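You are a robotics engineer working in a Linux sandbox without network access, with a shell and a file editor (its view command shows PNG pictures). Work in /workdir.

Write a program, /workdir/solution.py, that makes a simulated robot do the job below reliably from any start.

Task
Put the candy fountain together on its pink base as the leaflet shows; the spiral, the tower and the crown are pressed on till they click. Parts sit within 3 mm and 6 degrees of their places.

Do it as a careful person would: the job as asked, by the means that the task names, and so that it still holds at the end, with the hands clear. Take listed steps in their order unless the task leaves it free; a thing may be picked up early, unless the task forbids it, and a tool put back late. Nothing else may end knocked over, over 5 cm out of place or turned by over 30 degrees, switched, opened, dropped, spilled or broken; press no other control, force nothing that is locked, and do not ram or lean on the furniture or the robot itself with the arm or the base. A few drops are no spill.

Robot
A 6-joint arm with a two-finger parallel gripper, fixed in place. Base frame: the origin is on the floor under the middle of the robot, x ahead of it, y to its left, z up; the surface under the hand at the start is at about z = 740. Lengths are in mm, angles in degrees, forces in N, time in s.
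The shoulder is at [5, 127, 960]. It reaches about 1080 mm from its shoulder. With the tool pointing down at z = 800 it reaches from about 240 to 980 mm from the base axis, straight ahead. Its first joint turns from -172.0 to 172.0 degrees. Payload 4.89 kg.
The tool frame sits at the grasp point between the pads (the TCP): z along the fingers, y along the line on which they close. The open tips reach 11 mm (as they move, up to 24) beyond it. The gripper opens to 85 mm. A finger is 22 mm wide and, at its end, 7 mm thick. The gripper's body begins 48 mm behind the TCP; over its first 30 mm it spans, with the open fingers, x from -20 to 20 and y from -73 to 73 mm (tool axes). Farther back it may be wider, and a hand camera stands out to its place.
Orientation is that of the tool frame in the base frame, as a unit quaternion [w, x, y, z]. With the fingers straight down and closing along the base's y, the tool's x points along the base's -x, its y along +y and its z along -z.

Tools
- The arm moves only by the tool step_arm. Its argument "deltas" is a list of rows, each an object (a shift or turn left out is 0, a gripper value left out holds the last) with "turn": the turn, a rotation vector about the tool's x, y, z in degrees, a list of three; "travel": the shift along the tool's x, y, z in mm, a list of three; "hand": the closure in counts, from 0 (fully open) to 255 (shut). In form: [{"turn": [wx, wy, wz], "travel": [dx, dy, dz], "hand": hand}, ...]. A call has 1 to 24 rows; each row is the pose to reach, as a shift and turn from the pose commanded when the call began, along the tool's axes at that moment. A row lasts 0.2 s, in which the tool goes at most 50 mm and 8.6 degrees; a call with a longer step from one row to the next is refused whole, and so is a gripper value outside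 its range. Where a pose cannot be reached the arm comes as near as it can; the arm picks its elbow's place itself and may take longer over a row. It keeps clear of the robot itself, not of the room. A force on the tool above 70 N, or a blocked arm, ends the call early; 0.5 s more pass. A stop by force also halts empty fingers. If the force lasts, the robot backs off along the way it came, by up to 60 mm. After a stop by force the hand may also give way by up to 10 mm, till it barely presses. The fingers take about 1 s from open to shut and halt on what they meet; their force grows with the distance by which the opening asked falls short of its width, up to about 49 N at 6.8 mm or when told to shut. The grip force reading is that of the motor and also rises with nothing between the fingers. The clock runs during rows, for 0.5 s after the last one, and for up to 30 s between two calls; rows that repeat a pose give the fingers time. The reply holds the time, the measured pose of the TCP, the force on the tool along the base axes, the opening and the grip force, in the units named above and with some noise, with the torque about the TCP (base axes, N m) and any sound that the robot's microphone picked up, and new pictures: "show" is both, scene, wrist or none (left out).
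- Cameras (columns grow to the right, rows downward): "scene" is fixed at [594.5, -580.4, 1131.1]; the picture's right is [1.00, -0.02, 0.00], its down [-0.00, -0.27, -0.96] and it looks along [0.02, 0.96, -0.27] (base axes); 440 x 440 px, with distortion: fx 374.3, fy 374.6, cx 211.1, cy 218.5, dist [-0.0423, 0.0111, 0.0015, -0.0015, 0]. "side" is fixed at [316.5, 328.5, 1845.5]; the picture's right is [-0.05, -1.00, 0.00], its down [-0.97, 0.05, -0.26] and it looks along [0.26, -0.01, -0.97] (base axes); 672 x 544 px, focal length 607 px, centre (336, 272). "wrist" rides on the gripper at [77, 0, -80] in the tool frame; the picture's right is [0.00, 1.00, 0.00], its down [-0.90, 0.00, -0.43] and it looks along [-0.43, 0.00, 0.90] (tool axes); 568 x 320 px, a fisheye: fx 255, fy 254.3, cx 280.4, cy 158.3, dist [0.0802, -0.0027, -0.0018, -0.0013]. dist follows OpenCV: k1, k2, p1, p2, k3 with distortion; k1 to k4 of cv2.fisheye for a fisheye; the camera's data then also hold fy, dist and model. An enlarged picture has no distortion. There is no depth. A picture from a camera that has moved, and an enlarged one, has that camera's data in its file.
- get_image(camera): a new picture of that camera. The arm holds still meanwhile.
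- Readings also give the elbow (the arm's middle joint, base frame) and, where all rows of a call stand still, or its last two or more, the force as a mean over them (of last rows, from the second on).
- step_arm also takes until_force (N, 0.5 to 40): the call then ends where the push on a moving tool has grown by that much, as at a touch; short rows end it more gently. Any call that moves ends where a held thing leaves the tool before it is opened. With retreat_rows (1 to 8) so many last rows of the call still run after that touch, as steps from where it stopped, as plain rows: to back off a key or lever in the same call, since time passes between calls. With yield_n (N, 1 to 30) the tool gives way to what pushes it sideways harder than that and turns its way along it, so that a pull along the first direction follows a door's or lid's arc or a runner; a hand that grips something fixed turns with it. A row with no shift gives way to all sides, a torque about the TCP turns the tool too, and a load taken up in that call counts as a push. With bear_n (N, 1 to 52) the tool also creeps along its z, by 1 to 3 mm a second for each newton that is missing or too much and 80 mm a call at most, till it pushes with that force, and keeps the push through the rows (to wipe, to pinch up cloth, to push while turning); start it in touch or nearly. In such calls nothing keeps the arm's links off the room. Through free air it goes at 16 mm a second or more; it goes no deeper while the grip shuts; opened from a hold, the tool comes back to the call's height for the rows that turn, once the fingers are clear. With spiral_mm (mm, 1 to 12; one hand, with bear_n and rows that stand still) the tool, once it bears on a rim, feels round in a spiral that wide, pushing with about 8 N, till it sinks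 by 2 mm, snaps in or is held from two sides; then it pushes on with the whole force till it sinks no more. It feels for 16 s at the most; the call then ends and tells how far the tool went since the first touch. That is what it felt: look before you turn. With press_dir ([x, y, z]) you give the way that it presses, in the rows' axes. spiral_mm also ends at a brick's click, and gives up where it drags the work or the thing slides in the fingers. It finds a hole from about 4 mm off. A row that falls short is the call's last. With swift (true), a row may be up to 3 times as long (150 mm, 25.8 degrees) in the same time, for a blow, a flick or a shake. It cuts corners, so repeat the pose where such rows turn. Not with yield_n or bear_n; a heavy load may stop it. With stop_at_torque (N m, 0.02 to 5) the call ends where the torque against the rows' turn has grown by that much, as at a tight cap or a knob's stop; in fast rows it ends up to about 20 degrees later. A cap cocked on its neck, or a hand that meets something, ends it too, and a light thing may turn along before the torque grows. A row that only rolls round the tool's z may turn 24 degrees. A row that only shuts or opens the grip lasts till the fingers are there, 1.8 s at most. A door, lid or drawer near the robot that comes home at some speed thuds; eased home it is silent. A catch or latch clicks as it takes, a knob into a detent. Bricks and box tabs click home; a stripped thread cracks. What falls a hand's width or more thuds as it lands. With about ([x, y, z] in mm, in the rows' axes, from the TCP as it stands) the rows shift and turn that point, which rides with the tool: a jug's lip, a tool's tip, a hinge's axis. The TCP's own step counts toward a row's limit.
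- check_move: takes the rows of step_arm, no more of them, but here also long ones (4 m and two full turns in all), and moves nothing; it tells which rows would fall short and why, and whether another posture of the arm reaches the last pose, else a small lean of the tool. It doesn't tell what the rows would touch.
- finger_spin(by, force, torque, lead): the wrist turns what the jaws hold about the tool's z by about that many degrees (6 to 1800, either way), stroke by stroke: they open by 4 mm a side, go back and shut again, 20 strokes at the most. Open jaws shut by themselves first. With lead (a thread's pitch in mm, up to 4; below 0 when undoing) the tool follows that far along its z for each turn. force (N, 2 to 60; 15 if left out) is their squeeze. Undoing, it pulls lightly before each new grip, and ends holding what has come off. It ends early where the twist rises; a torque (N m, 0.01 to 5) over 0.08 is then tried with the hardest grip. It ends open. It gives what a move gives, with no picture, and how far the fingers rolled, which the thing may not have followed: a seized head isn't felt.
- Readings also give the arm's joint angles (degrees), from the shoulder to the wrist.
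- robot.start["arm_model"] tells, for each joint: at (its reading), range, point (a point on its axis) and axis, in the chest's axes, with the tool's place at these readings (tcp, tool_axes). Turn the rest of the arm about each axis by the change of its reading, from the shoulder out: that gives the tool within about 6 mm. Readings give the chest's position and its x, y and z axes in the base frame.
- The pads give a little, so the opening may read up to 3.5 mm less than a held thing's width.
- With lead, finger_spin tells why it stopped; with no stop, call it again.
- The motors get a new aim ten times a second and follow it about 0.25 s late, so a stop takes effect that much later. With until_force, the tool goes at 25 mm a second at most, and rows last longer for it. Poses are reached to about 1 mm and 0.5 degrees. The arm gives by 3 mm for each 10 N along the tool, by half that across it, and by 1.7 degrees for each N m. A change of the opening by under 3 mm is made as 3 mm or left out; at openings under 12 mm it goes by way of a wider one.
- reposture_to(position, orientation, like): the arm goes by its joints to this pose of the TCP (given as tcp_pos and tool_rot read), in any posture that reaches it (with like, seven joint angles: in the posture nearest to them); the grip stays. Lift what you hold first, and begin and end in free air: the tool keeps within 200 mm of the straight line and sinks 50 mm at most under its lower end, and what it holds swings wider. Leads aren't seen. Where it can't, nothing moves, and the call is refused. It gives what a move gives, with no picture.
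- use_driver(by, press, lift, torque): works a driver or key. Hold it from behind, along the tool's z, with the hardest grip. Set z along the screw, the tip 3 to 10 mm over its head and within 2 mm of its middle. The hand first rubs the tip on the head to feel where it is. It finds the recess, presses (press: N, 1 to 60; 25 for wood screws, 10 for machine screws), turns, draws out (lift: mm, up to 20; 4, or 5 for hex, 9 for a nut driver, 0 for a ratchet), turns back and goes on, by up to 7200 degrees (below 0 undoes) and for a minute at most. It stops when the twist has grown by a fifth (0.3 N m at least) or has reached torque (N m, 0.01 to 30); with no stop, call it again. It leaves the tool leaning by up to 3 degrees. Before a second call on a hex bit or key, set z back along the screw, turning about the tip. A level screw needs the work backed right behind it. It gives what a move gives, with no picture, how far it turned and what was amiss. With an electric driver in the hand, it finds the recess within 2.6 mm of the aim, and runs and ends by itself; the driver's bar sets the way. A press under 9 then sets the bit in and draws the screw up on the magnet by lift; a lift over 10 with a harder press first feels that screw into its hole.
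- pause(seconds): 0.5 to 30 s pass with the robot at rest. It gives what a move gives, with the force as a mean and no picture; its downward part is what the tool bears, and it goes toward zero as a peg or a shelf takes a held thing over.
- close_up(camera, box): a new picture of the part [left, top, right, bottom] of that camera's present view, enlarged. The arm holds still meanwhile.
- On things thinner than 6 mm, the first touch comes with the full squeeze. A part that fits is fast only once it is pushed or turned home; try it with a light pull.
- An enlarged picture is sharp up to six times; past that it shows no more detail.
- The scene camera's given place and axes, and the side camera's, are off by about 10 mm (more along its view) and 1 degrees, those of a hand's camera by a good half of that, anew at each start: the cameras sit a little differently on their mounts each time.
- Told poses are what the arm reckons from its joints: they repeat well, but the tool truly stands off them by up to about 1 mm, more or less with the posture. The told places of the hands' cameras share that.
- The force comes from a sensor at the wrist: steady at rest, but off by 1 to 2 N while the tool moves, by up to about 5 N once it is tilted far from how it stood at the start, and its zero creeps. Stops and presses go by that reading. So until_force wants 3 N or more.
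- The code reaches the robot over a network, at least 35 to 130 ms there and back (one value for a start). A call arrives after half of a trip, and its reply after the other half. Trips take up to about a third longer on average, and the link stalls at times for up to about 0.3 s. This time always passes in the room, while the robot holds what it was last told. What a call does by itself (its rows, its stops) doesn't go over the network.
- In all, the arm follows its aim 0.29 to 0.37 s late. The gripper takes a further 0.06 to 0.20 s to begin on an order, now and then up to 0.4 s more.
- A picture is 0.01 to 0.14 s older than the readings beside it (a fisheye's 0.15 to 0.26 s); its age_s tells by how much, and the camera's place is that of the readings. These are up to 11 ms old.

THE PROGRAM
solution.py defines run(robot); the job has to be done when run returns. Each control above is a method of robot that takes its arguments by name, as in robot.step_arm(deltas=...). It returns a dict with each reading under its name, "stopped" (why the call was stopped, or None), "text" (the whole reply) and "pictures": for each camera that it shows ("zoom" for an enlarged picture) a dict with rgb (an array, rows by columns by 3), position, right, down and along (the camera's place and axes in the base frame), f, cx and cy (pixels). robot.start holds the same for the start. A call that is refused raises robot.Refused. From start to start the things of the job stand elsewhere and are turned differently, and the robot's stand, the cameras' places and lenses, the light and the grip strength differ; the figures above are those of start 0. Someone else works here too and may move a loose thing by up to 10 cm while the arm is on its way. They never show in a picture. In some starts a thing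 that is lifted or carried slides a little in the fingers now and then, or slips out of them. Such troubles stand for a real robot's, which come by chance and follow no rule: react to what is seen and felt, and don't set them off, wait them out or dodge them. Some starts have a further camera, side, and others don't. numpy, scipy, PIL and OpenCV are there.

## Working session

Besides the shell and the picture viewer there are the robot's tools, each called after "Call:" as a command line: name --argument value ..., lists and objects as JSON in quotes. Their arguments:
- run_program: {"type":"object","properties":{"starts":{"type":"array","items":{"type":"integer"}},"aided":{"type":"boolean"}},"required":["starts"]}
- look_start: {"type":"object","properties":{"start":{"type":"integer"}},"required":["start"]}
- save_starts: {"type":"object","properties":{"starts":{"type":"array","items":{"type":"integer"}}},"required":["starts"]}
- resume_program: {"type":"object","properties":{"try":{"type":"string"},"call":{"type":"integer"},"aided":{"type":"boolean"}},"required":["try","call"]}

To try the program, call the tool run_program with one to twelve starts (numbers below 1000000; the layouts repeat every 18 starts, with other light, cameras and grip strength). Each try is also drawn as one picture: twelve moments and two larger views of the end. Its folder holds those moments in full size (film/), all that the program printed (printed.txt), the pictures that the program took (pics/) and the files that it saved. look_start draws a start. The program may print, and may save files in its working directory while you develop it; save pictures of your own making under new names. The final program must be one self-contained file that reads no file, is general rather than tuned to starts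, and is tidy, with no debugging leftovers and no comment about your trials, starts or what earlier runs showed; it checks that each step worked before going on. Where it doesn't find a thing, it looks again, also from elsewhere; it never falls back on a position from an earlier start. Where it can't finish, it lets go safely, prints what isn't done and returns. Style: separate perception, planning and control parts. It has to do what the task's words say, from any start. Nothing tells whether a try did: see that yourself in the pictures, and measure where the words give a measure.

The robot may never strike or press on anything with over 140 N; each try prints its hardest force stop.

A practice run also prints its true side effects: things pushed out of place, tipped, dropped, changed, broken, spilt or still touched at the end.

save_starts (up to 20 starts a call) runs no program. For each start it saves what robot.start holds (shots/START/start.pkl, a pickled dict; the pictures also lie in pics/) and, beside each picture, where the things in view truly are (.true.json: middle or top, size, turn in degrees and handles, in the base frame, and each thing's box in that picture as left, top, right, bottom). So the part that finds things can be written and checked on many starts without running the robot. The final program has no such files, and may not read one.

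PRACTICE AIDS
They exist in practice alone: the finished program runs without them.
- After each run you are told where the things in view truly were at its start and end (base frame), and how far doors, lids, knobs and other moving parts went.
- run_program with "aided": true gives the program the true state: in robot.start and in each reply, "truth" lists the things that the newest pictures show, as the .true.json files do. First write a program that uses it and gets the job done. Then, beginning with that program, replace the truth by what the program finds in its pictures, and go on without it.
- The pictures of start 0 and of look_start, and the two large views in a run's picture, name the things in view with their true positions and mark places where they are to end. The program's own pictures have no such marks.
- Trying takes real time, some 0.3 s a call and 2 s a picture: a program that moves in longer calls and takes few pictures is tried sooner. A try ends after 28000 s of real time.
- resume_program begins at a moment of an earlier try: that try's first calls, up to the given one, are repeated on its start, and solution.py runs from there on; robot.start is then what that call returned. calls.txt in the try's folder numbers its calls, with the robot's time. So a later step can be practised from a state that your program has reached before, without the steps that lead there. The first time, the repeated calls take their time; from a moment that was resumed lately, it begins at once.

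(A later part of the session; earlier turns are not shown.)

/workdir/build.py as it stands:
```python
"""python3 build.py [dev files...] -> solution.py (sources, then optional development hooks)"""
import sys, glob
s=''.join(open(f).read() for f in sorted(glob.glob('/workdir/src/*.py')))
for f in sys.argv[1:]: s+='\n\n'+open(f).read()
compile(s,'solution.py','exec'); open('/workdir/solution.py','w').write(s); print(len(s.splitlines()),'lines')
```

Call:
run_program --starts '[205,207,208,209,210,213,214,216]' --aided true

```text
start 205: the program ran to its end; ended at 428 s after 210 calls; force stops 0; side effects: none; picture: runs/024_start205/film.png
truly, at the start (base frame, mm): fountain base middle [356.0, 479.0, 787.0], turned 46.0 degrees; fountain basin middle [474.0, 615.0, 758.0], turned 135.0 degrees; spindle seal middle [491.0, 394.0, 744.0], turned 131.0 degrees; large tier middle [620.0, 469.0, 756.0], turned -94.0 degrees; medium tier middle [725.0, 278.0, 754.0], turned 172.0 degrees; small tier middle [814.0, 382.0, 753.0], turned 62.0 degrees; spiral guide middle [790.0, 181.0, 748.0], turned 116.0 degrees; spiral feeder middle [231.0, 611.0, 808.0], turned -75.0 degrees; fountain tower middle [400.0, 770.0, 765.0], turned 119.0 degrees; fountain crown middle [907.0, 208.0, 756.0], turned -90.0 degrees; drying peg middle [231.0, 611.0, 753.0], turned -75.0 degrees
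truly, at the end (base frame, mm): fountain base middle [356.0, 479.0, 787.0], turned 46.0 degrees; fountain basin middle [353.0, 481.0, 810.0], turned 128.0 degrees; spindle seal middle [353.0, 482.0, 813.0], turned 110.0 degrees; large tier middle [620.0, 469.0, 756.0], turned -94.0 degrees; medium tier middle [725.0, 278.0, 754.0], turned 172.0 degrees; small tier middle [814.0, 382.0, 753.0], turned 62.0 degrees; spiral guide middle [790.0, 181.0, 748.0], turned 116.0 degrees; spiral feeder middle [231.0, 524.0, 752.0], turned -18.0 degrees; fountain tower middle [400.0, 770.0, 765.0], turned 119.0 degrees; fountain crown middle [907.0, 208.0, 756.0], turned -90.0 degrees; drying peg middle [231.0, 611.0, 753.0], turned -75.0 degrees
Basin: it slipped out of the fingers.
Seal: it slipped out of the fingers.
Spiral: it slipped out of the fingers.
Spiral: the fingers didn't close on it.
Spiral: there is no place to set the spiral down.
Spiral: there is no place to set the spiral down.
Spiral: there is no place to set the spiral down.
Spiral: there is no place to set the spiral down.
Spiral: there is no place to set the spiral down.
Spiral: there is no place to set the spiral down.
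Spiral: there is no place to set the spiral down.
Spiral: there is no place to set the spiral down.
Spiral: there is no place to set the spiral down.
Spiral: there is no place to set the spiral down.
Spiral: there is no place to set the spiral down.
Spiral: there is no place to set the spiral down.
Spiral: there is no place to set the spiral down.
Not done, and not on the fountain: spiral, tower, large tier, medium tier, small tier, guide, crown

start 207: the program ran to its end; ended at 243 s after 153 calls; force stops 0; side effects: none; picture: runs/024_start207/film.png
truly, at the start (base frame, mm): fountain base middle [589.0, 372.0, 787.0], turned -43.0 degrees; fountain basin middle [429.0, 497.0, 758.0], turned 45.0 degrees; spindle seal middle [238.0, 511.0, 744.0], turned 171.0 degrees; large tier middle [737.0, 289.0, 756.0], turned -132.0 degrees; medium tier middle [613.0, 173.0, 754.0], turned 167.0 degrees; small tier middle [860.0, 119.0, 753.0], turned -20.0 degrees; spiral guide middle [729.0, 129.0, 748.0], turned 110.0 degrees; spiral feeder middle [299.0, 609.0, 808.0], turned -39.0 degrees; fountain tower middle [399.0, 699.0, 765.0], turned 143.0 degrees; fountain crown middle [697.0, 28.0, 756.0], turned -55.0 degrees
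truly, at the end (base frame, mm): fountain base middle [589.0, 372.0, 787.0], turned -43.0 degrees; fountain basin middle [591.0, 375.0, 810.0], turned 33.0 degrees; spindle seal middle [501.0, 370.0, 744.0], turned 78.0 degrees; large tier middle [737.0, 289.0, 756.0], turned -132.0 degrees; medium tier middle [613.0, 173.0, 754.0], turned 167.0 degrees; small tier middle [860.0, 119.0, 753.0], turned -20.0 degrees; spiral guide middle [729.0, 129.0, 748.0], turned 110.0 degrees; spiral feeder middle [299.0, 609.0, 808.0], turned -39.0 degrees; fountain tower middle [399.0, 699.0, 765.0], turned 143.0 degrees; fountain crown middle [697.0, 28.0, 756.0], turned -55.0 degrees; drying peg middle [299.0, 609.0, 753.0], turned -39.0 degrees; leaflet middle [804.0, 513.0, 873.0], turned -48.0 degrees
Basin: it slipped out of the fingers.
Seal: it slipped out of the fingers.
Seal: the fingers can't get at it.
Seal: the fingers can't get at it.
Seal: the fingers can't get at it.
Seal: the fingers can't get at it.
Seal: the fingers can't get at it.
Seal: the fingers can't get at it.
Seal: the fingers can't get at it.
Seal: the fingers can't get at it.
Seal: the fingers can't get at it.
Seal: the fingers can't get at it.
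Seal: the fingers can't get at it.
Seal: the fingers can't get at it.
Seal: the fingers can't get at it.
Seal: the fingers can't get at it.
Seal: the fingers can't get at it.
Not done, and not on the fountain: seal, spiral, tower, large tier, medium tier, small tier, guide, crown

start 208: the program ran to its end; ended at 1292 s after 581 calls; force stops 0; side effects: none; picture: runs/024_start208/film.png
truly, at the start (base frame, mm): fountain base middle [487.0, 451.0, 787.0], turned -135.0 degrees; fountain basin middle [343.0, 312.0, 758.0], turned -152.0 degrees; spindle seal middle [298.0, 635.0, 744.0], turned 145.0 degrees; large tier middle [648.0, 300.0, 756.0], turned 58.0 degrees; medium tier middle [712.0, 147.0, 754.0], turned 66.0 degrees; small tier middle [479.0, 202.0, 753.0], turned 95.0 degrees; spiral guide middle [611.0, 97.0, 748.0], turned 54.0 degrees; spiral feeder middle [268.0, 459.0, 808.0], turned -32.0 degrees; fountain tower middle [444.0, 749.0, 765.0], turned -142.0 degrees; fountain crown middle [670.0, -5.0, 756.0], turned 130.0 degrees
truly, at the end (base frame, mm): fountain base middle [487.0, 451.0, 787.0], turned -135.0 degrees; fountain basin middle [490.0, 448.0, 810.0], turned -139.0 degrees; spindle seal middle [490.0, 448.0, 813.0], turned 104.0 degrees; large tier middle [648.0, 300.0, 756.0], turned 58.0 degrees; medium tier middle [712.0, 147.0, 754.0], turned 66.0 degrees; small tier middle [479.0, 202.0, 753.0], turned 95.0 degrees; spiral guide middle [611.0, 97.0, 748.0], turned 54.0 degrees; spiral feeder middle [497.0, 473.0, 820.0], turned -71.0 degrees; fountain tower middle [444.0, 749.0, 765.0], turned -142.0 degrees; fountain crown middle [670.0, -5.0, 756.0], turned 130.0 degrees; leaflet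 middle [726.0, 563.0, 873.0], turned -45.0 degrees; drying peg middle [268.0, 459.0, 753.0], turned -32.0 degrees
Basin: it slipped out of the fingers.
Seal: it slipped out of the fingers.
Spiral: it slipped out of the fingers.
Spiral: the spiral wasn't found.
Spiral: the spiral wasn't found.
Spiral: the spiral wasn't found.
Spiral: the spiral wasn't found.
Spiral: the spiral wasn't found.
Spiral: the spiral wasn't found.
Spiral: the spiral wasn't found.
Spiral: the spiral wasn't found.
Spiral: the spiral wasn't found.
Spiral: the spiral wasn't found.
Spiral: the spiral wasn't found.
Spiral: the spiral wasn't found.
Spiral: the spiral wasn't found.
Spiral: the spiral wasn't found.
Spiral: the spiral wasn't found.
Not done, and not on the fountain: spiral, tower, large tier, medium tier, small tier, guide, crown

start 209: the program ran to its end; ended at 478 s after 286 calls; force stops 0; side effects: none; picture: runs/024_start209/film.png
truly, at the start (base frame, mm): fountain base middle [574.0, 507.0, 787.0], turned -47.0 degrees; fountain basin middle [380.0, 584.0, 758.0], turned -165.0 degrees; spindle seal middle [229.0, 641.0, 744.0], turned 126.0 degrees; large tier middle [791.0, 431.0, 756.0], turned -29.0 degrees; medium tier middle [649.0, 358.0, 754.0], turned -36.0 degrees; small tier middle [803.0, 152.0, 753.0], turned -155.0 degrees; spiral guide middle [486.0, 401.0, 748.0], turned 58.0 degrees; spiral feeder middle [311.0, 743.0, 808.0], turned -44.0 degrees; fountain tower middle [315.0, 861.0, 765.0], turned 39.0 degrees; fountain crown middle [876.0, 295.0, 756.0], turned -56.0 degrees; drying peg middle [311.0, 743.0, 753.0], turned -44.0 degrees
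truly, at the end (base frame, mm): fountain base middle [574.0, 507.0, 787.0], turned -47.0 degrees; fountain basin middle [577.0, 510.0, 810.0], turned -166.0 degrees; spindle seal middle [577.0, 510.0, 813.0], turned 52.0 degrees; large tier middle [791.0, 431.0, 756.0], turned -29.0 degrees; medium tier middle [649.0, 358.0, 754.0], turned -36.0 degrees; small tier middle [803.0, 152.0, 753.0], turned -155.0 degrees; spiral guide middle [486.0, 401.0, 748.0], turned 58.0 degrees; spiral feeder middle [577.0, 510.0, 873.0], turned -70.0 degrees; fountain tower middle [332.0, 916.0, 765.0], turned 124.0 degrees; fountain crown middle [876.0, 295.0, 756.0], turned -56.0 degrees; drying peg middle [311.0, 743.0, 753.0], turned -44.0 degrees; leaflet middle [749.0, 784.0, 873.0], turned -44.0 degrees
Basin: it slipped out of the fingers.
Seal: it slipped out of the fingers.
Seal: it slipped out of the fingers.
Seal: it slipped out of the fingers.
Spiral: it slipped out of the fingers.
Spiral: it slipped out of the fingers.
Tower: it slipped out of the fingers.
Tower: the fingers can't get at it.
Tower: the fingers can't get at it.
Tower: the fingers can't get at it.
Tower: the fingers can't get at it.
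Tower: the fingers can't get at it.
Tower: the fingers can't get at it.
Tower: the fingers can't get at it.
Tower: the fingers can't get at it.
Tower: the fingers can't get at it.
Tower: the fingers can't get at it.
Tower: the fingers can't get at it.
Tower: the fingers can't get at it.
Tower: the fingers can't get at it.
Tower: the fingers can't get at it.
Not done, and not on the fountain: tower, large tier, medium tier, small tier, guide, crown

start 210: the program ran to its end; ended at 1006 s after 517 calls; force stops 0; side effects: none; picture: runs/024_start210/film.png
truly, at the start (base frame, mm): fountain base middle [589.0, 385.0, 787.0], turned -149.0 degrees; fountain basin middle [481.0, 570.0, 758.0], turned -40.0 degrees; spindle seal middle [520.0, 252.0, 744.0], turned -53.0 degrees; large tier middle [764.0, 290.0, 756.0], turned -53.0 degrees; medium tier middle [654.0, 212.0, 754.0], turned -44.0 degrees; small tier middle [795.0, 86.0, 753.0], turned 160.0 degrees; spiral guide middle [699.0, 112.0, 748.0], turned -122.0 degrees; spiral feeder middle [389.0, 674.0, 808.0], turned -26.0 degrees; fountain tower middle [323.0, 449.0, 765.0], turned 111.0 degrees; fountain crown middle [860.0, 172.0, 756.0], turned 129.0 degrees
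truly, at the end (base frame, mm): fountain base middle [589.0, 385.0, 787.0], turned -149.0 degrees; fountain basin middle [590.0, 381.0, 810.0], turned -83.0 degrees; spindle seal middle [586.0, 353.0, 800.0], turned -46.0 degrees; large tier middle [764.0, 290.0, 756.0], turned -53.0 degrees; medium tier middle [654.0, 212.0, 754.0], turned -44.0 degrees; small tier middle [795.0, 86.0, 753.0], turned 160.0 degrees; spiral guide middle [699.0, 112.0, 748.0], turned -122.0 degrees; spiral feeder middle [389.0, 674.0, 808.0], turned -26.0 degrees; fountain tower middle [323.0, 449.0, 765.0], turned 111.0 degrees; fountain crown middle [860.0, 172.0, 756.0], turned 129.0 degrees; leaflet middle [851.0, 535.0, 873.0], turned -56.0 degrees; drying peg middle [389.0, 674.0, 753.0], turned -26.0 degrees
Basin: it slipped out of the fingers.
Seal: it slipped out of the fingers.
Seal: the seal wasn't found.
Seal: the seal wasn't found.
Seal: the seal wasn't found.
Seal: the seal wasn't found.
Seal: the seal wasn't found.
Seal: the seal wasn't found.
Seal: the seal wasn't found.
Seal: the seal wasn't found.
Seal: the seal wasn't found.
Seal: the seal wasn't found.
Seal: the seal wasn't found.
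Seal: the seal wasn't found.
Seal: the seal wasn't found.
Seal: the seal wasn't found.
Seal: the seal wasn't found.
Not done, and not on the fountain: seal, spiral, tower, large tier, medium tier, small tier, guide, crown

start 213: the program ran to its end; ended at 1041 s after 529 calls; force stops 0; side effects: none; picture: runs/024_start213/film.png
truly, at the start (base frame, mm): fountain base middle [552.0, 423.0, 787.0], turned -50.0 degrees; fountain basin middle [450.0, 602.0, 758.0], turned -51.0 degrees; spindle seal middle [445.0, 361.0, 744.0], turned 141.0 degrees; large tier middle [669.0, 298.0, 756.0], turned -20.0 degrees; medium tier middle [742.0, 51.0, 754.0], turned -58.0 degrees; small tier middle [511.0, 236.0, 753.0], turned -75.0 degrees; spiral guide middle [812.0, 200.0, 748.0], turned -77.0 degrees; spiral feeder middle [249.0, 589.0, 808.0], turned -42.0 degrees; fountain tower middle [345.0, 389.0, 765.0], turned -178.0 degrees; fountain crown middle [885.0, 312.0, 756.0], turned 87.0 degrees; drying peg middle [249.0, 589.0, 753.0], turned -42.0 degrees
truly, at the end (base frame, mm): fountain base middle [552.0, 423.0, 787.0], turned -50.0 degrees; fountain basin middle [554.0, 425.0, 810.0], turned -76.0 degrees; spindle seal middle [532.0, 405.0, 805.0], turned -67.0 degrees; large tier middle [669.0, 298.0, 756.0], turned -20.0 degrees; medium tier middle [742.0, 51.0, 754.0], turned -58.0 degrees; small tier middle [511.0, 236.0, 753.0], turned -75.0 degrees; spiral guide middle [812.0, 200.0, 748.0], turned -77.0 degrees; spiral feeder middle [249.0, 589.0, 808.0], turned -42.0 degrees; fountain tower middle [345.0, 389.0, 765.0], turned -178.0 degrees; fountain crown middle [885.0, 312.0, 756.0], turned 87.0 degrees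; leaflet middle [758.0, 653.0, 873.0], turned -46.0 degrees
Basin: it slipped out of the fingers.
Seal: it slipped out of the fingers.
Seal: the seal wasn't found.
Seal: the seal wasn't found.
Seal: the seal wasn't found.
Seal: the seal wasn't found.
Seal: the seal wasn't found.
Seal: the seal wasn't found.
Seal: the seal wasn't found.
Seal: the seal wasn't found.
Seal: the seal wasn't found.
Seal: the seal wasn't found.
Seal: the seal wasn't found.
Seal: the seal wasn't found.
Seal: the seal wasn't found.
Seal: the seal wasn't found.
Seal: the seal wasn't found.
Not done, and not on the fountain: seal, spiral, tower, large tier, medium tier, small tier, guide, crown

start 214: the program ran to its end; ended at 344 s after 181 calls; force stops 0; side effects: none; picture: runs/024_start214/film.png
truly, at the start (base frame, mm): fountain base middle [588.0, 618.0, 787.0], turned -21.0 degrees; fountain basin middle [397.0, 695.0, 758.0], turned -47.0 degrees; spindle seal middle [528.0, 491.0, 744.0], turned -42.0 degrees; large tier middle [728.0, 481.0, 756.0], turned -55.0 degrees; medium tier middle [611.0, 398.0, 754.0], turned -46.0 degrees; small tier middle [774.0, 273.0, 753.0], turned 82.0 degrees; spiral guide middle [584.0, 250.0, 748.0], turned -124.0 degrees; spiral feeder middle [249.0, 778.0, 808.0], turned -53.0 degrees; fountain tower middle [325.0, 563.0, 765.0], turned -54.0 degrees; fountain crown middle [515.0, 346.0, 756.0], turned -98.0 degrees
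truly, at the end (base frame, mm): fountain base middle [588.0, 618.0, 787.0], turned -21.0 degrees; fountain basin middle [590.0, 622.0, 810.0], turned -58.0 degrees; spindle seal middle [590.0, 621.0, 813.0], turned 102.0 degrees; large tier middle [728.0, 481.0, 756.0], turned -55.0 degrees; medium tier middle [611.0, 398.0, 754.0], turned -46.0 degrees; small tier middle [774.0, 273.0, 753.0], turned 82.0 degrees; spiral guide middle [584.0, 250.0, 748.0], turned -124.0 degrees; spiral feeder middle [390.0, 726.0, 752.0], turned -126.0 degrees; fountain tower middle [325.0, 563.0, 765.0], turned -54.0 degrees; fountain crown middle [515.0, 346.0, 756.0], turned -98.0 degrees; drying peg middle [249.0, 778.0, 753.0], turned -53.0 degrees
Basin: it slipped out of the fingers.
Seal: it slipped out of the fingers.
Spiral: it slipped out of the fingers.
Spiral: there is no place to set the spiral down.
Spiral: there is no place to set the spiral down.
Spiral: there is no place to set the spiral down.
Spiral: there is no place to set the spiral down.
Spiral: there is no place to set the spiral down.
Spiral: there is no place to set the spiral down.
Spiral: there is no place to set the spiral down.
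Spiral: there is no place to set the spiral down.
Spiral: there is no place to set the spiral down.
Spiral: there is no place to set the spiral down.
Spiral: there is no place to set the spiral down.
Spiral: there is no place to set the spiral down.
Spiral: there is no place to set the spiral down.
Spiral: there is no place to set the spiral down.
Not done, and not on the fountain: spiral, tower, large tier, medium tier, small tier, guide, crown

start 216: the program ran to its end; ended at 266 s after 137 calls; force stops 0; side effects: none; picture: runs/024_start216/film.png
truly, at the start (base frame, mm): fountain base middle [583.0, 382.0, 787.0], turned -45.0 degrees; fountain basin middle [480.0, 559.0, 758.0], turned 36.0 degrees; spindle seal middle [411.0, 379.0, 744.0], turned 42.0 degrees; large tier middle [745.0, 261.0, 756.0], turned -36.0 degrees; medium tier middle [672.0, 109.0, 754.0], turned -77.0 degrees; small tier middle [840.0, 120.0, 753.0], turned 133.0 degrees; spiral guide middle [853.0, 309.0, 748.0], turned -9.0 degrees; spiral feeder middle [278.0, 519.0, 808.0], turned -27.0 degrees; fountain tower middle [445.0, 789.0, 765.0], turned 75.0 degrees; fountain crown middle [936.0, 165.0, 756.0], turned -4.0 degrees
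truly, at the end (base frame, mm): fountain base middle [583.0, 382.0, 787.0], turned -45.0 degrees; fountain basin middle [585.0, 384.0, 810.0], turned 36.0 degrees; spindle seal middle [366.0, 299.0, 750.0], turned -72.0 degrees; large tier middle [745.0, 261.0, 756.0], turned -36.0 degrees; medium tier middle [672.0, 109.0, 754.0], turned -77.0 degrees; small tier middle [840.0, 120.0, 753.0], turned 133.0 degrees; spiral guide middle [853.0, 309.0, 748.0], turned -9.0 degrees; spiral feeder middle [278.0, 519.0, 808.0], turned -27.0 degrees; fountain tower middle [445.0, 789.0, 765.0], turned 75.0 degrees; fountain crown middle [936.0, 165.0, 756.0], turned -4.0 degrees; drying peg middle [278.0, 519.0, 753.0], turned -27.0 degrees
Basin: it slipped out of the fingers.
Seal: it slipped out of the fingers.
Seal: there is no place to set the seal down.
Seal: there is no place to set the seal down.
Seal: there is no place to set the seal down.
Seal: there is no place to set the seal down.
Seal: there is no place to set the seal down.
Seal: there is no place to set the seal down.
Seal: there is no place to set the seal down.
Seal: there is no place to set the seal down.
Seal: there is no place to set the seal down.
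Seal: there is no place to set the seal down.
Seal: there is no place to set the seal down.
Seal: there is no place to set the seal down.
Seal: there is no place to set the seal down.
Seal: there is no place to set the seal down.
Not done, and not on the fountain: seal, spiral, tower, large tier, medium tier, small tier, guide, crown
```

```bash
cd /workdir && s(){ echo "== $1"; grep -A$3 "DROPPED $2" runs/024_start$1/log.txt | grep -v "\] recover\|route\|stands" | cut -c1-180; }; s 205 spiral 34; s 214 spiral 22; s 216 seal 20; s 209 seal 110 | grep -v "group\|goal\|inspect"
```

```text
== 205
[181   342s]   ## DROPPED spiral row 3 [301.  561.2 868.4]
[182   343s]    arm 255 [301.1 561.6 987.5] F [-1.5 -0.3 -0.5] o 0.0 
[182   343s] !! SETBACK in put_on it slipped out of the fingers
[183   345s]    arm 225 [301.4 561.8 986.2] F [-1.3  0.   0.1] o 10.1 
[183   345s] locate spiral
[186   348s]   v70 fit_resting spiral m=0.06 n=101 [300.1 554.7 747.7] tilt 0.1  err [69.  30.7 51.4] tt 90
[186   348s] scan [301.1 561.5 806.7]
[189   351s]   v72 fit_resting spiral m=0.78 n=203 [247.6 577.  748.7] tilt 90.2  err [-0.7  0.  -3.4] tt 90
[189   351s] take spiral
[189   351s]   grasp (7, 90, array([207.1, 479.2, 770.7]), array([ 67. ,  -1.9, 109.9,  -5.2])) 0.4s
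[192   358s]   v73 fit_resting spiral m=0.81 n=193 [246.8 575.6 751.6] tilt 88.9  err [-1.9 -1.3  0.7] tt 90
[194   364s]    arm 255 [205.7 478.3 776.4] F [-0.6 -2.1  2.2] o 0.0 
[195   365s]    arm 255 [205.7 478.3 776.4] F [-0.6 -2.1  2.4] o 0.0 
[197   369s] !! SETBACK in take the fingers didn't close on it
[197   369s] locate spiral
[200   373s]   v74 fit_resting spiral m=0.76 n=214 [246.2 576.  752.1] tilt 88.4  err [-0.4 -1.2  1.6] tt 90
[200   373s] take spiral
[200   373s]   grasp (7, 60, array([208.5, 464. , 770.5]), array([ 56.7, -30. ,  90.8, -19. ])) 0.7s
[203   379s]   v75 fit_resting spiral m=0.71 n=140 [246.2 576.2 751.4] tilt 89.9  err [-0.4 -1.  -0.6] tt 90
[205   386s]    arm 255 [208.4 464.  766.6] F [-2.6  1.   1. ] o 6.8 
[206   387s]    arm 255 [208.4 463.9 766.6] F [-2.6  0.9  0.7] o 6.8 
[207   389s] set_down spiral
[207   389s] !! SETBACK in set_down there is no place to set the spiral down
[207   389s] set_down spiral
[207   389s] !! SETBACK in set_down there is no place to set the spiral down
[207   389s] !! SETBACK in recover there is no place to set the spiral down
[207   389s] set_down spiral
[207   389s] !! SETBACK in set_down there is no place to set the spiral down
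[207   389s] !! SETBACK in recover there is no place to set the spiral down
== 214
[163   279s]   ## DROPPED spiral row 11 [467.6 677.1 792.9]
[164   280s]    arm 255 [468.8 678.1 912.3] F [-0.3  1.  -1.1] o 0.0 
[164   280s] !! SETBACK in put_on it slipped out of the fingers
[165   282s]    arm 225 [468.8 677.1 912.2] F [-0.4  1.3 -1. ] o 9.9 
[165   282s] locate spiral
[168   286s]   v64 fit_resting spiral m=0.04 n=143 [468.4 675.1 751.7] tilt 0.2  err [ 77.4 -51.7  55.5] tt 90
[168   286s] scan [468.  677.4 808.3]
[171   288s]   v66 fit_resting spiral m=0.77 n=210 [437.6 692.6 755.9] tilt 91.5  err [ 1.5 -1.7  2.5] tt 90
[171   288s] take spiral
[171   288s]   grasp (7, -90, array([351.9, 754.7, 767.7]), array([ 59.8,   0.1,  91.4, -84.3])) 0.2s
[174   297s]   v67 fit_resting spiral m=0.79 n=200 [437.3 693.8 750.5] tilt 89.1  err [ 0.7 -1.  -0.6] tt 90
[176   303s]    arm 255 [350.8 754.8 766.6] F [-0.6  0.5  0.1] o 6.7 
[177   304s]    arm 255 [350.8 754.8 766.6] F [-0.7  0.8  0.3] o 6.7 
[178   306s] set_down spiral
[178   306s] !! SETBACK in set_down there is no place to set the spiral down
[178   306s] set_down spiral
[178   306s] !! SETBACK in set_down there is no place to set the spiral down
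[178   306s] !! SETBACK in recover there is no place to set the spiral down
[178   306s] set_down spiral
== 216
[108   187s]   ## DROPPED seal row 6 [516.5 382.9 873.1]
[109   188s]    arm 207 [516.2 382.7 899.2] F [-0.9  0.1 -0.3] o 16.4 
[109   188s] !! SETBACK in put_on it slipped out of the fingers
[110   188s]   v47 fit_held seal m=0.17 n=44 [522.3 386.2 876.4] tilt 14.6 slid [-4.5 -0.1 -2.9] 14.5deg err [179.3 -61.4 130.8] tt 90
[111   190s] inspect seal
[114   193s]   v48 group m=0.86 n=206 shift [ 0.  -0.2 -0.3]
[115   193s]   v49 fit_seated seal m=0.31 n=54 [585.2 383.5 807.3] tilt 0.2 off along -1.20 across -0.15 z -0.00 err [243.2 -63.5  61.8] tt 90
[116   193s]   v50 fit_threaded seal m=0.54 n=57 [581.2 381.9 808.2] tilt 7.4 off along -6.05 across -0.21 z 0.87 err [238.7 -65.3  62.7] tt 90
[116   193s] locate seal
[118   196s]   v51 fit_resting seal m=0.06 n=62 [511.5 387.1 739.3] tilt 0.0  err [169.5 -59.9  -6.2] tt 90
[118   196s] scan [516.4 382.9 877.7]
[120   198s] look_over
[124   206s] scan [340. 450. 740.]
[127   210s]   v56 fit_resting seal m=0.85 n=43 [340.6 442.8 749.2] tilt 90.1  err [ 0.1  0.  -0.8] tt 90
[127   210s] searched ['seal'] missing []
[127   210s] take seal
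[127   210s]   grasp (20, -90, array([341.6, 445.7, 765.6]), array([ 43. ,   0.1,  90. , -26.8])) 0.2s
[130   218s]   v57 fit_resting seal m=0.86 n=41 [341.  442.3 749.5] tilt 89.9  err [ 0.6 -0.4 -0.5] tt 90
[132   224s]    arm 203 [342.1 444.9 766. ] F [-0.2  0.1  0.5] o 18.8 stopped in row 1: the held thing left the tool; the commanded pose is now the measured one
== 209
[123   212s]   ## DROPPED seal row 3 [229.6 640.9 779.8]
[124   213s]    arm 207 [229.6 641.  805.6] F [-0.3  0.4  0. ] o 15.6 
[124   213s] !! SETBACK in take it slipped out of the fingers
[125   213s]   v55 fit_held seal m=0.16 n=42 [229.4 640.4 779.5] tilt 0.2 slid [ 0.6 -0.1  0.3] 0.2deg err [ 3.4 -0.6 40. ] tt 0
[126   215s] locate seal
[129   218s]   v56 fit_resting seal m=0.93 n=65 [226.7 641.5 739.7] tilt 0.1  err [0.7 0.5 0.2] tt 0
[129   218s] take seal
[129   218s]   grasp (20, 0, array([226.7, 641.4, 766. ]), array([ 63.8,  -0.1,  90. , -16.3])) 0.3s
[132   222s]   v57 fit_resting seal m=0.93 n=65 [226.7 641.1 739.9] tilt 0.0  err [0.7 0.1 0.4] tt 0
[134   228s]    arm 203 [226.7 640.7 766.4] F [-0.2 -0.1  0.8] o 18.9 stopped in row 1: the held thing left the tool; the commanded pose is now the measured one
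[135   230s]    arm 203 [226.7 640.7 766.4] F [-0.1 -0.1  1. ] o 18.9 stopped in row 1: the held thing left the tool; the commanded pose is now the measured one
[136   231s]    arm  [226.8 640.6 805.8] F [0.3 0.1 0. ] o 16.8 stopped in row 5: the held thing left the tool; the commanded pose is now the measured one
[136   231s] !! SETBACK in take it slipped out of the fingers
[137   231s]   v58 fit_held seal m=0.21 n=45 [226.  636.1 773.4] tilt 0.4 slid [ 4.9 -0.1  6. ] 0.4deg err [-2.  -4.9 33.9] tt 0
[138   232s] locate seal
[141   236s]   v59 fit_resting seal m=0.93 n=65 [227.9 641.  739.9] tilt 0.0  err [-0.1 -0.   0.4] tt 0
[141   236s] take seal
[141   236s]   grasp (20, 0, array([227.9, 640.9, 766. ]), array([63.6, -0. , 90. , 23.6])) 0.1s
[144   241s]   v60 fit_resting seal m=0.93 n=65 [227.7 641.  739.8] tilt 0.0  err [-0.3  0.   0.3] tt 0
[146   246s]    arm 203 [227.6 641.3 765.5] F [-0.2  0.5  0.6] o 18.3 
[147   248s]    arm 203 [227.6 641.3 765.5] F [0.1 0.4 0.6] o 18.3 
[148   249s]    arm  [227.7 641.2 805.7] F [-0.3  0.5  0.2] o 16.5 stopped in row 5: the held thing left the tool; the commanded pose is now the measured one
[148   249s] !! SETBACK in take it slipped out of the fingers
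[149   249s]   v61 fit_held seal m=0.13 n=42 [227.7 640.8 779.9] tilt 0.1 slid [ 0.2 -0.4  0.1] 0.1deg err [ 0.7 -0.2 40.4] tt 0
[150   251s] locate seal
[153   255s]   v62 fit_resting seal m=0.93 n=65 [227.8 641.4 740.1] tilt 0.1  err [0.8 0.4 0.6] tt 0
[153   255s] take seal
[153   255s]   grasp (20, 0, array([227.7, 641.4, 766. ]), array([ 63.7,  -0.1,  90. , -36.4])) 0.5s
[156   260s]   v63 fit_resting seal m=0.92 n=65 [227.6 641.4 739.9] tilt 0.0  err [0.6 0.4 0.4] tt 0
[158   266s]    arm 203 [227.6 641.3 766.1] F [0.1 0.4 1.1] o 18.3 
[159   267s]    arm 203 [227.6 641.3 766.1] F [0.2 0.2 0.9] o 18.3 
[160   268s] put_on seal
[163   278s]   v64 fit_held seal m=0.82 n=47 [579.  510.3 844.2] tilt 0.4 slid [-2.  -0.1  2.6] 0.1deg err [ 2.   1.3 -2.3] tt 0
[165   282s]    arm {'until_force': 8.0} [576.  508.4 858.5] F [-0.1 -0.1  3.2] o 18.0 
[171   289s]   v67 fit_seated seal m=0.27 n=53 [577.1 509.6 807.8] tilt 0.6 off along -0.67 across 0.10 z 0.00 err [  1.1   0.6 -24.7] tt 3
[172   289s]   v68 fit_threaded seal m=0.93 n=65 [577.  509.4 831.8] tilt 3.5 off along -1.21 across -0.08 z 24.01 err [ 0.9  0.1 -0.7] tt 3
[172   289s] press_home seal
[173   291s]    arm 222 [554.4 487.1 919.1] F [0.6 0.7 0.5] o 11.1 
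[175   296s]    arm {'until_force': 4.0} [577.5 509.  864.9] F [0.4 0.  0.6] o 11.1 stopped in row 13: TOUCH
[176   299s]    arm {'bear_n': 16} [578.3 509.3 845.6] F [0.6 0.8 6.4] o 11.1 
[177   301s]    arm {'bear_n': 26} [578.2 509.4 840.9] F [-2.3 -3.1 25.9] o 11.7 
[182   307s]   v70 fit_seated seal m=0.91 n=53 [577.4 509.9 807.8] tilt 0.1 off along -0.12 across -0.14 z -0.00 err [ 0.4 -0.1 -0.7] tt 0
[182   307s] do spiral
[182   307s] locate spiral
[184   311s]   v71 fit_resting spiral m=0.67 n=143 [311.8 742.6 753.3] tilt 0.1  err [ 0.8 -0.5  1. ] tt 0
[184   311s] take spiral
[184   311s]   grasp (7, 0, array([311.7, 742.5, 872.3]), array([61.4, -0.1, 90. ,  1.3])) 1.6s
[187   315s]   v72 fit_resting spiral m=0.71 n=132 [311.7 742.8 752.7] tilt 0.0  err [ 0.7 -0.3  0.5] tt 0
[189   321s]    arm 255 [311.4 743.  872.6] F [ 0.  -0.1  0.5] o 6.9 
[190   322s]    arm 255 [311.4 743.  872.6] F [-0.2  0.1  0.7] o 6.9 
[191   325s]   ## DROPPED spiral row 5 [312.  742.5 791.7]
[192   326s]    arm 255 [311.9 742.4 911.6] F [-0.2  0.3 -0.3] o 0.0 
[192   326s] !! SETBACK in take it slipped out of the fingers
[193   327s]    arm 225 [311.9 742.4 911.6] F [-0.3  0.  -0.1] o 9.9 
[193   327s] locate spiral
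[196   331s]   v73 fit_resting spiral m=0.65 n=141 [311.6 742.4 752.9] tilt 0.0  err [ 0.6 -0.6  0.6] tt 0
[196   331s] take spiral
[196   331s]   grasp (7, 0, array([311.6, 742.3, 871.9]), array([61.4, -0. , 90. , 18.6])) 1.6s
[199   336s]   v74 fit_resting spiral m=0.72 n=132 [311.7 742.8 752.5] tilt 0.1  err [ 0.7 -0.3  0.3] tt 0
[201   342s]    arm 255 [311.9 743.2 871.6] F [0.2 0.3 0.4] o 6.9 
[202   343s]    arm 255 [311.9 743.2 871.6] F [0.2 0.6 0.7] o 6.9 
[203   345s] put_on spiral
[204   347s]    arm  [475.3 600.5 911.7] F [0.  0.  0.4] o 0.0 stopped in row 11: the held thing left the tool; the commanded pose is now the measured one
[204   347s] !! SETBACK in put_on it slipped out of the fingers
[205   349s]    arm 225 [475.4 600.4 911.8] F [0.  0.4 0.3] o 9.9 
[205   349s] locate spiral
[208   353s]   v75 fit_resting spiral m=0.10 n=141 [479.3 604.8 754.8] tilt 0.1  err [ 58.3 -42.3  14.6] tt 0
[208   353s] scan [474.7 600.6 807.9]
[211   354s]   v77 fit_resting spiral m=0.71 n=140 [421.4 646.9 741.9] tilt 0.4  err [ 0.4 -0.4  1.6] tt 0
[211   354s] take spiral
[211   354s]   grasp (7, 0, array([421.4, 646.2, 860.9]), array([50.3, -0.3, 89.8,  3.7])) 1.1s
[214   361s]   v78 fit_resting spiral m=0.67 n=132 [421.3 647.5 740.7] tilt 0.1  err [0.3 0.5 0.5] tt 0
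[216   367s]    arm 255 [422.1 647.2 860.1] F [0.1 0.4 0.9] o 6.9 
[217   368s]    arm 255 [422.1 647.2 860.1] F [-0.2  0.5  1.2] o 6.9 
[218   370s] put_on spiral
[221   376s]   v79 fit_held spiral m=0.62 n=95 [576.2 509.7 845.8] tilt 0.6 slid [ 0.3 -0.1  0.6] 0.3deg err [-0.3 -0.2 -0.4] tt 1
[223   381s]    arm {'until_force': 8.0} [579.1 510.5 938.6] F [-0.4  0.1  1.6] o 6.9 stopped in row 19: TOUCH
[224   384s]    arm {'bear_n': 24.0} [579.8 510.9 938. ] F [-0.7 -0.3 23.9] o 6.9 
[232   393s]   v82 fit_seated spiral m=0.61 n=162 [578.  510.3 816.9] tilt 0.6 off along 1.15 across -0.16 z 0.00 err [ 1.5  0.7 -2.4] tt 0
[232   393s] press_home spiral
[233   396s]    arm 255 [ 535.6  469.2 1016.8] F [0.3 0.7 0.1] o 0.0 
[235   400s]    arm {'until_force': 4.0} [576.4 513.5 954.4] F [0.1 0.4 1. ] o 0.0 stopped in row 12: TOUCH
[236   403s]    arm {'bear_n': 16} [576.8 513.9 954.1] F [-0.1  0.6 15. ] o 0.0 
[237   406s]    arm {'bear_n': 26} [576.9 514.4 953. ] F [-2.1 -0.8 25.6] o 0.0 heard: snap
[242   411s]   v84 fit_seated spiral m=0.63 n=162 [578.  510.3 817. ] tilt 0.3 off along 0.55 across -0.03 z 0.00 err [ 1.2  0.4 -0.2] tt 0
[242   411s] do tower
[242   411s] locate tower
[244   416s]   v85 fit_resting tower m=0.79 n=230 [265.5 821.3 764.9] tilt 89.7  err [0.3 0.3 0.2] tt 90
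[244   416s] take tower
[244   416s]   grasp (32, -90, array([360.3, 891.5, 778.4]), array([58.4, -7.2, 71.3, 20.7])) 2.9s
[247   422s]   v86 fit_resting tower m=0.96 n=152 [265.1 821.2 764.9] tilt 89.7  err [-0.1  0.3  0.2] tt 90
```

```bash
cd /workdir && cat > x_seal.py <<'E'
def run(robot):
    def st(rows):
        r=robot.step_arm(deltas=rows); return r,f"{r['opening']}/{r['grip_force']}{'!' if r['stopped'] else ''}"
    def goto(p,n):
        c=np.array(st([{}])[0]['tcp_pos']); d=R.T@(p-c)
        return st([{'travel':(d*min(k,n)/n).tolist()} for k in range(1,n+2)])
    w,x,y,z=robot.start['tool_rot']; R=Rotation.from_quat([x,y,z,w]).as_matrix(); p0=np.array(robot.start['tcp_pos'])
    for h in (203,200,206,210,215,203,200,206,210,215,203,206,210):
        out=[st([{'hand':h}])[1] for _ in range(2)]+[st([{}])[1] for _ in range(2)]
        r,t=goto(p0+[0,0,40],4); out.append('lift '+t)
        r=robot.close_up(camera='wrist',box=[230,130,330,230])
        c=[t for t in r['truth'] if 'seal' in t['name']][0]['centre']
        cv2.imwrite(f"s{r['time_s']:.0f}_{h}.png",np.asarray(r['pictures']['zoom']['rgb'])[:,:,::-1])
        print(h,*out,np.round(np.subtract(c,r['tcp_pos']),1))
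        goto(p0,6); st([{'hand':160}])
E
python3 build.py x_seal.py; grep -A22 "DROPPED tower" runs/024_start209/log.txt | cut -c1-180 | head -12
```

```text
1840 lines
[252   434s]   ## DROPPED tower row 3 [328.9 770.3 808. ]
[253   436s]    arm 255 [434.5 821.7 821.2] F [0.1 0.3 0.3] o 0.0 
[253   436s] !! SETBACK in set_down it slipped out of the fingers
[253   436s] recover tower
[254   438s]    arm 225 [434.6 821.7 821.2] F [ 0.1  0.5 -0.3] o 9.9 
[254   438s] locate tower
[257   443s]   v87 fit_resting tower m=0.10 n=220 [332.2 761.9 764.1] tilt 90.3  err [  53.7 -119.1   -1.2] tt 90
[257   443s]   stands False colour 0.00 wood 1.00
[257   443s] scan [385.2 800.5 765.1]
[260   444s]   v89 fit_resting tower m=0.66 n=193 [278.6 877.9 768.2] tilt 90.3  err [ 0.  -3.   2.9] tt 90
[260   444s] take tower
[260   444s]   grasp None 1.6s
```

Call:
resume_program --try "024_start209" --call 133 --aided true

```text
start 209: the program crashed; ended at 234 s after 7 calls; force stops 0; side effects: fn seal is still touched; picture: runs/025_start209/film.png
truly, at the start (base frame, mm): fountain base middle [574.0, 507.0, 787.0], turned -47.0 degrees; fountain basin middle [380.0, 584.0, 758.0], turned -165.0 degrees; spindle seal middle [229.0, 641.0, 744.0], turned 126.0 degrees; large tier middle [791.0, 431.0, 756.0], turned -29.0 degrees; medium tier middle [649.0, 358.0, 754.0], turned -36.0 degrees; small tier middle [803.0, 152.0, 753.0], turned -155.0 degrees; spiral guide middle [486.0, 401.0, 748.0], turned 58.0 degrees; spiral feeder middle [311.0, 743.0, 808.0], turned -44.0 degrees; fountain tower middle [315.0, 861.0, 765.0], turned 39.0 degrees; fountain crown middle [876.0, 295.0, 756.0], turned -56.0 degrees; drying peg middle [311.0, 743.0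, 753.0], turned -44.0 degrees
truly, at the end (base frame, mm): fountain base middle [574.0, 507.0, 787.0], turned -47.0 degrees; fountain basin middle [577.0, 510.0, 810.0], turned -166.0 degrees; spindle seal middle [227.0, 641.0, 785.0], turned 126.0 degrees; large tier middle [791.0, 431.0, 756.0], turned -29.0 degrees; medium tier middle [649.0, 358.0, 754.0], turned -36.0 degrees; small tier middle [803.0, 152.0, 753.0], turned -155.0 degrees; spiral guide middle [486.0, 401.0, 748.0], turned 58.0 degrees; spiral feeder middle [311.0, 743.0, 808.0], turned -44.0 degrees; fountain tower middle [315.0, 861.0, 765.0], turned 39.0 degrees; fountain crown middle [876.0, 295.0, 756.0], turned -56.0 degrees; drying peg middle [311.0, 743.0, 753.0], turned -44.0 degrees
Traceback (most recent call last):
  File "solution.py", line 1838, in run
    cv2.imwrite(f"s{r['time_s']:.0f}_{h}.png",np.asarray(r['pictures']['zoom']['rgb'])[:,:,::-1])
                    ~^^^^^^^^^^
KeyError: 'time_s'
```

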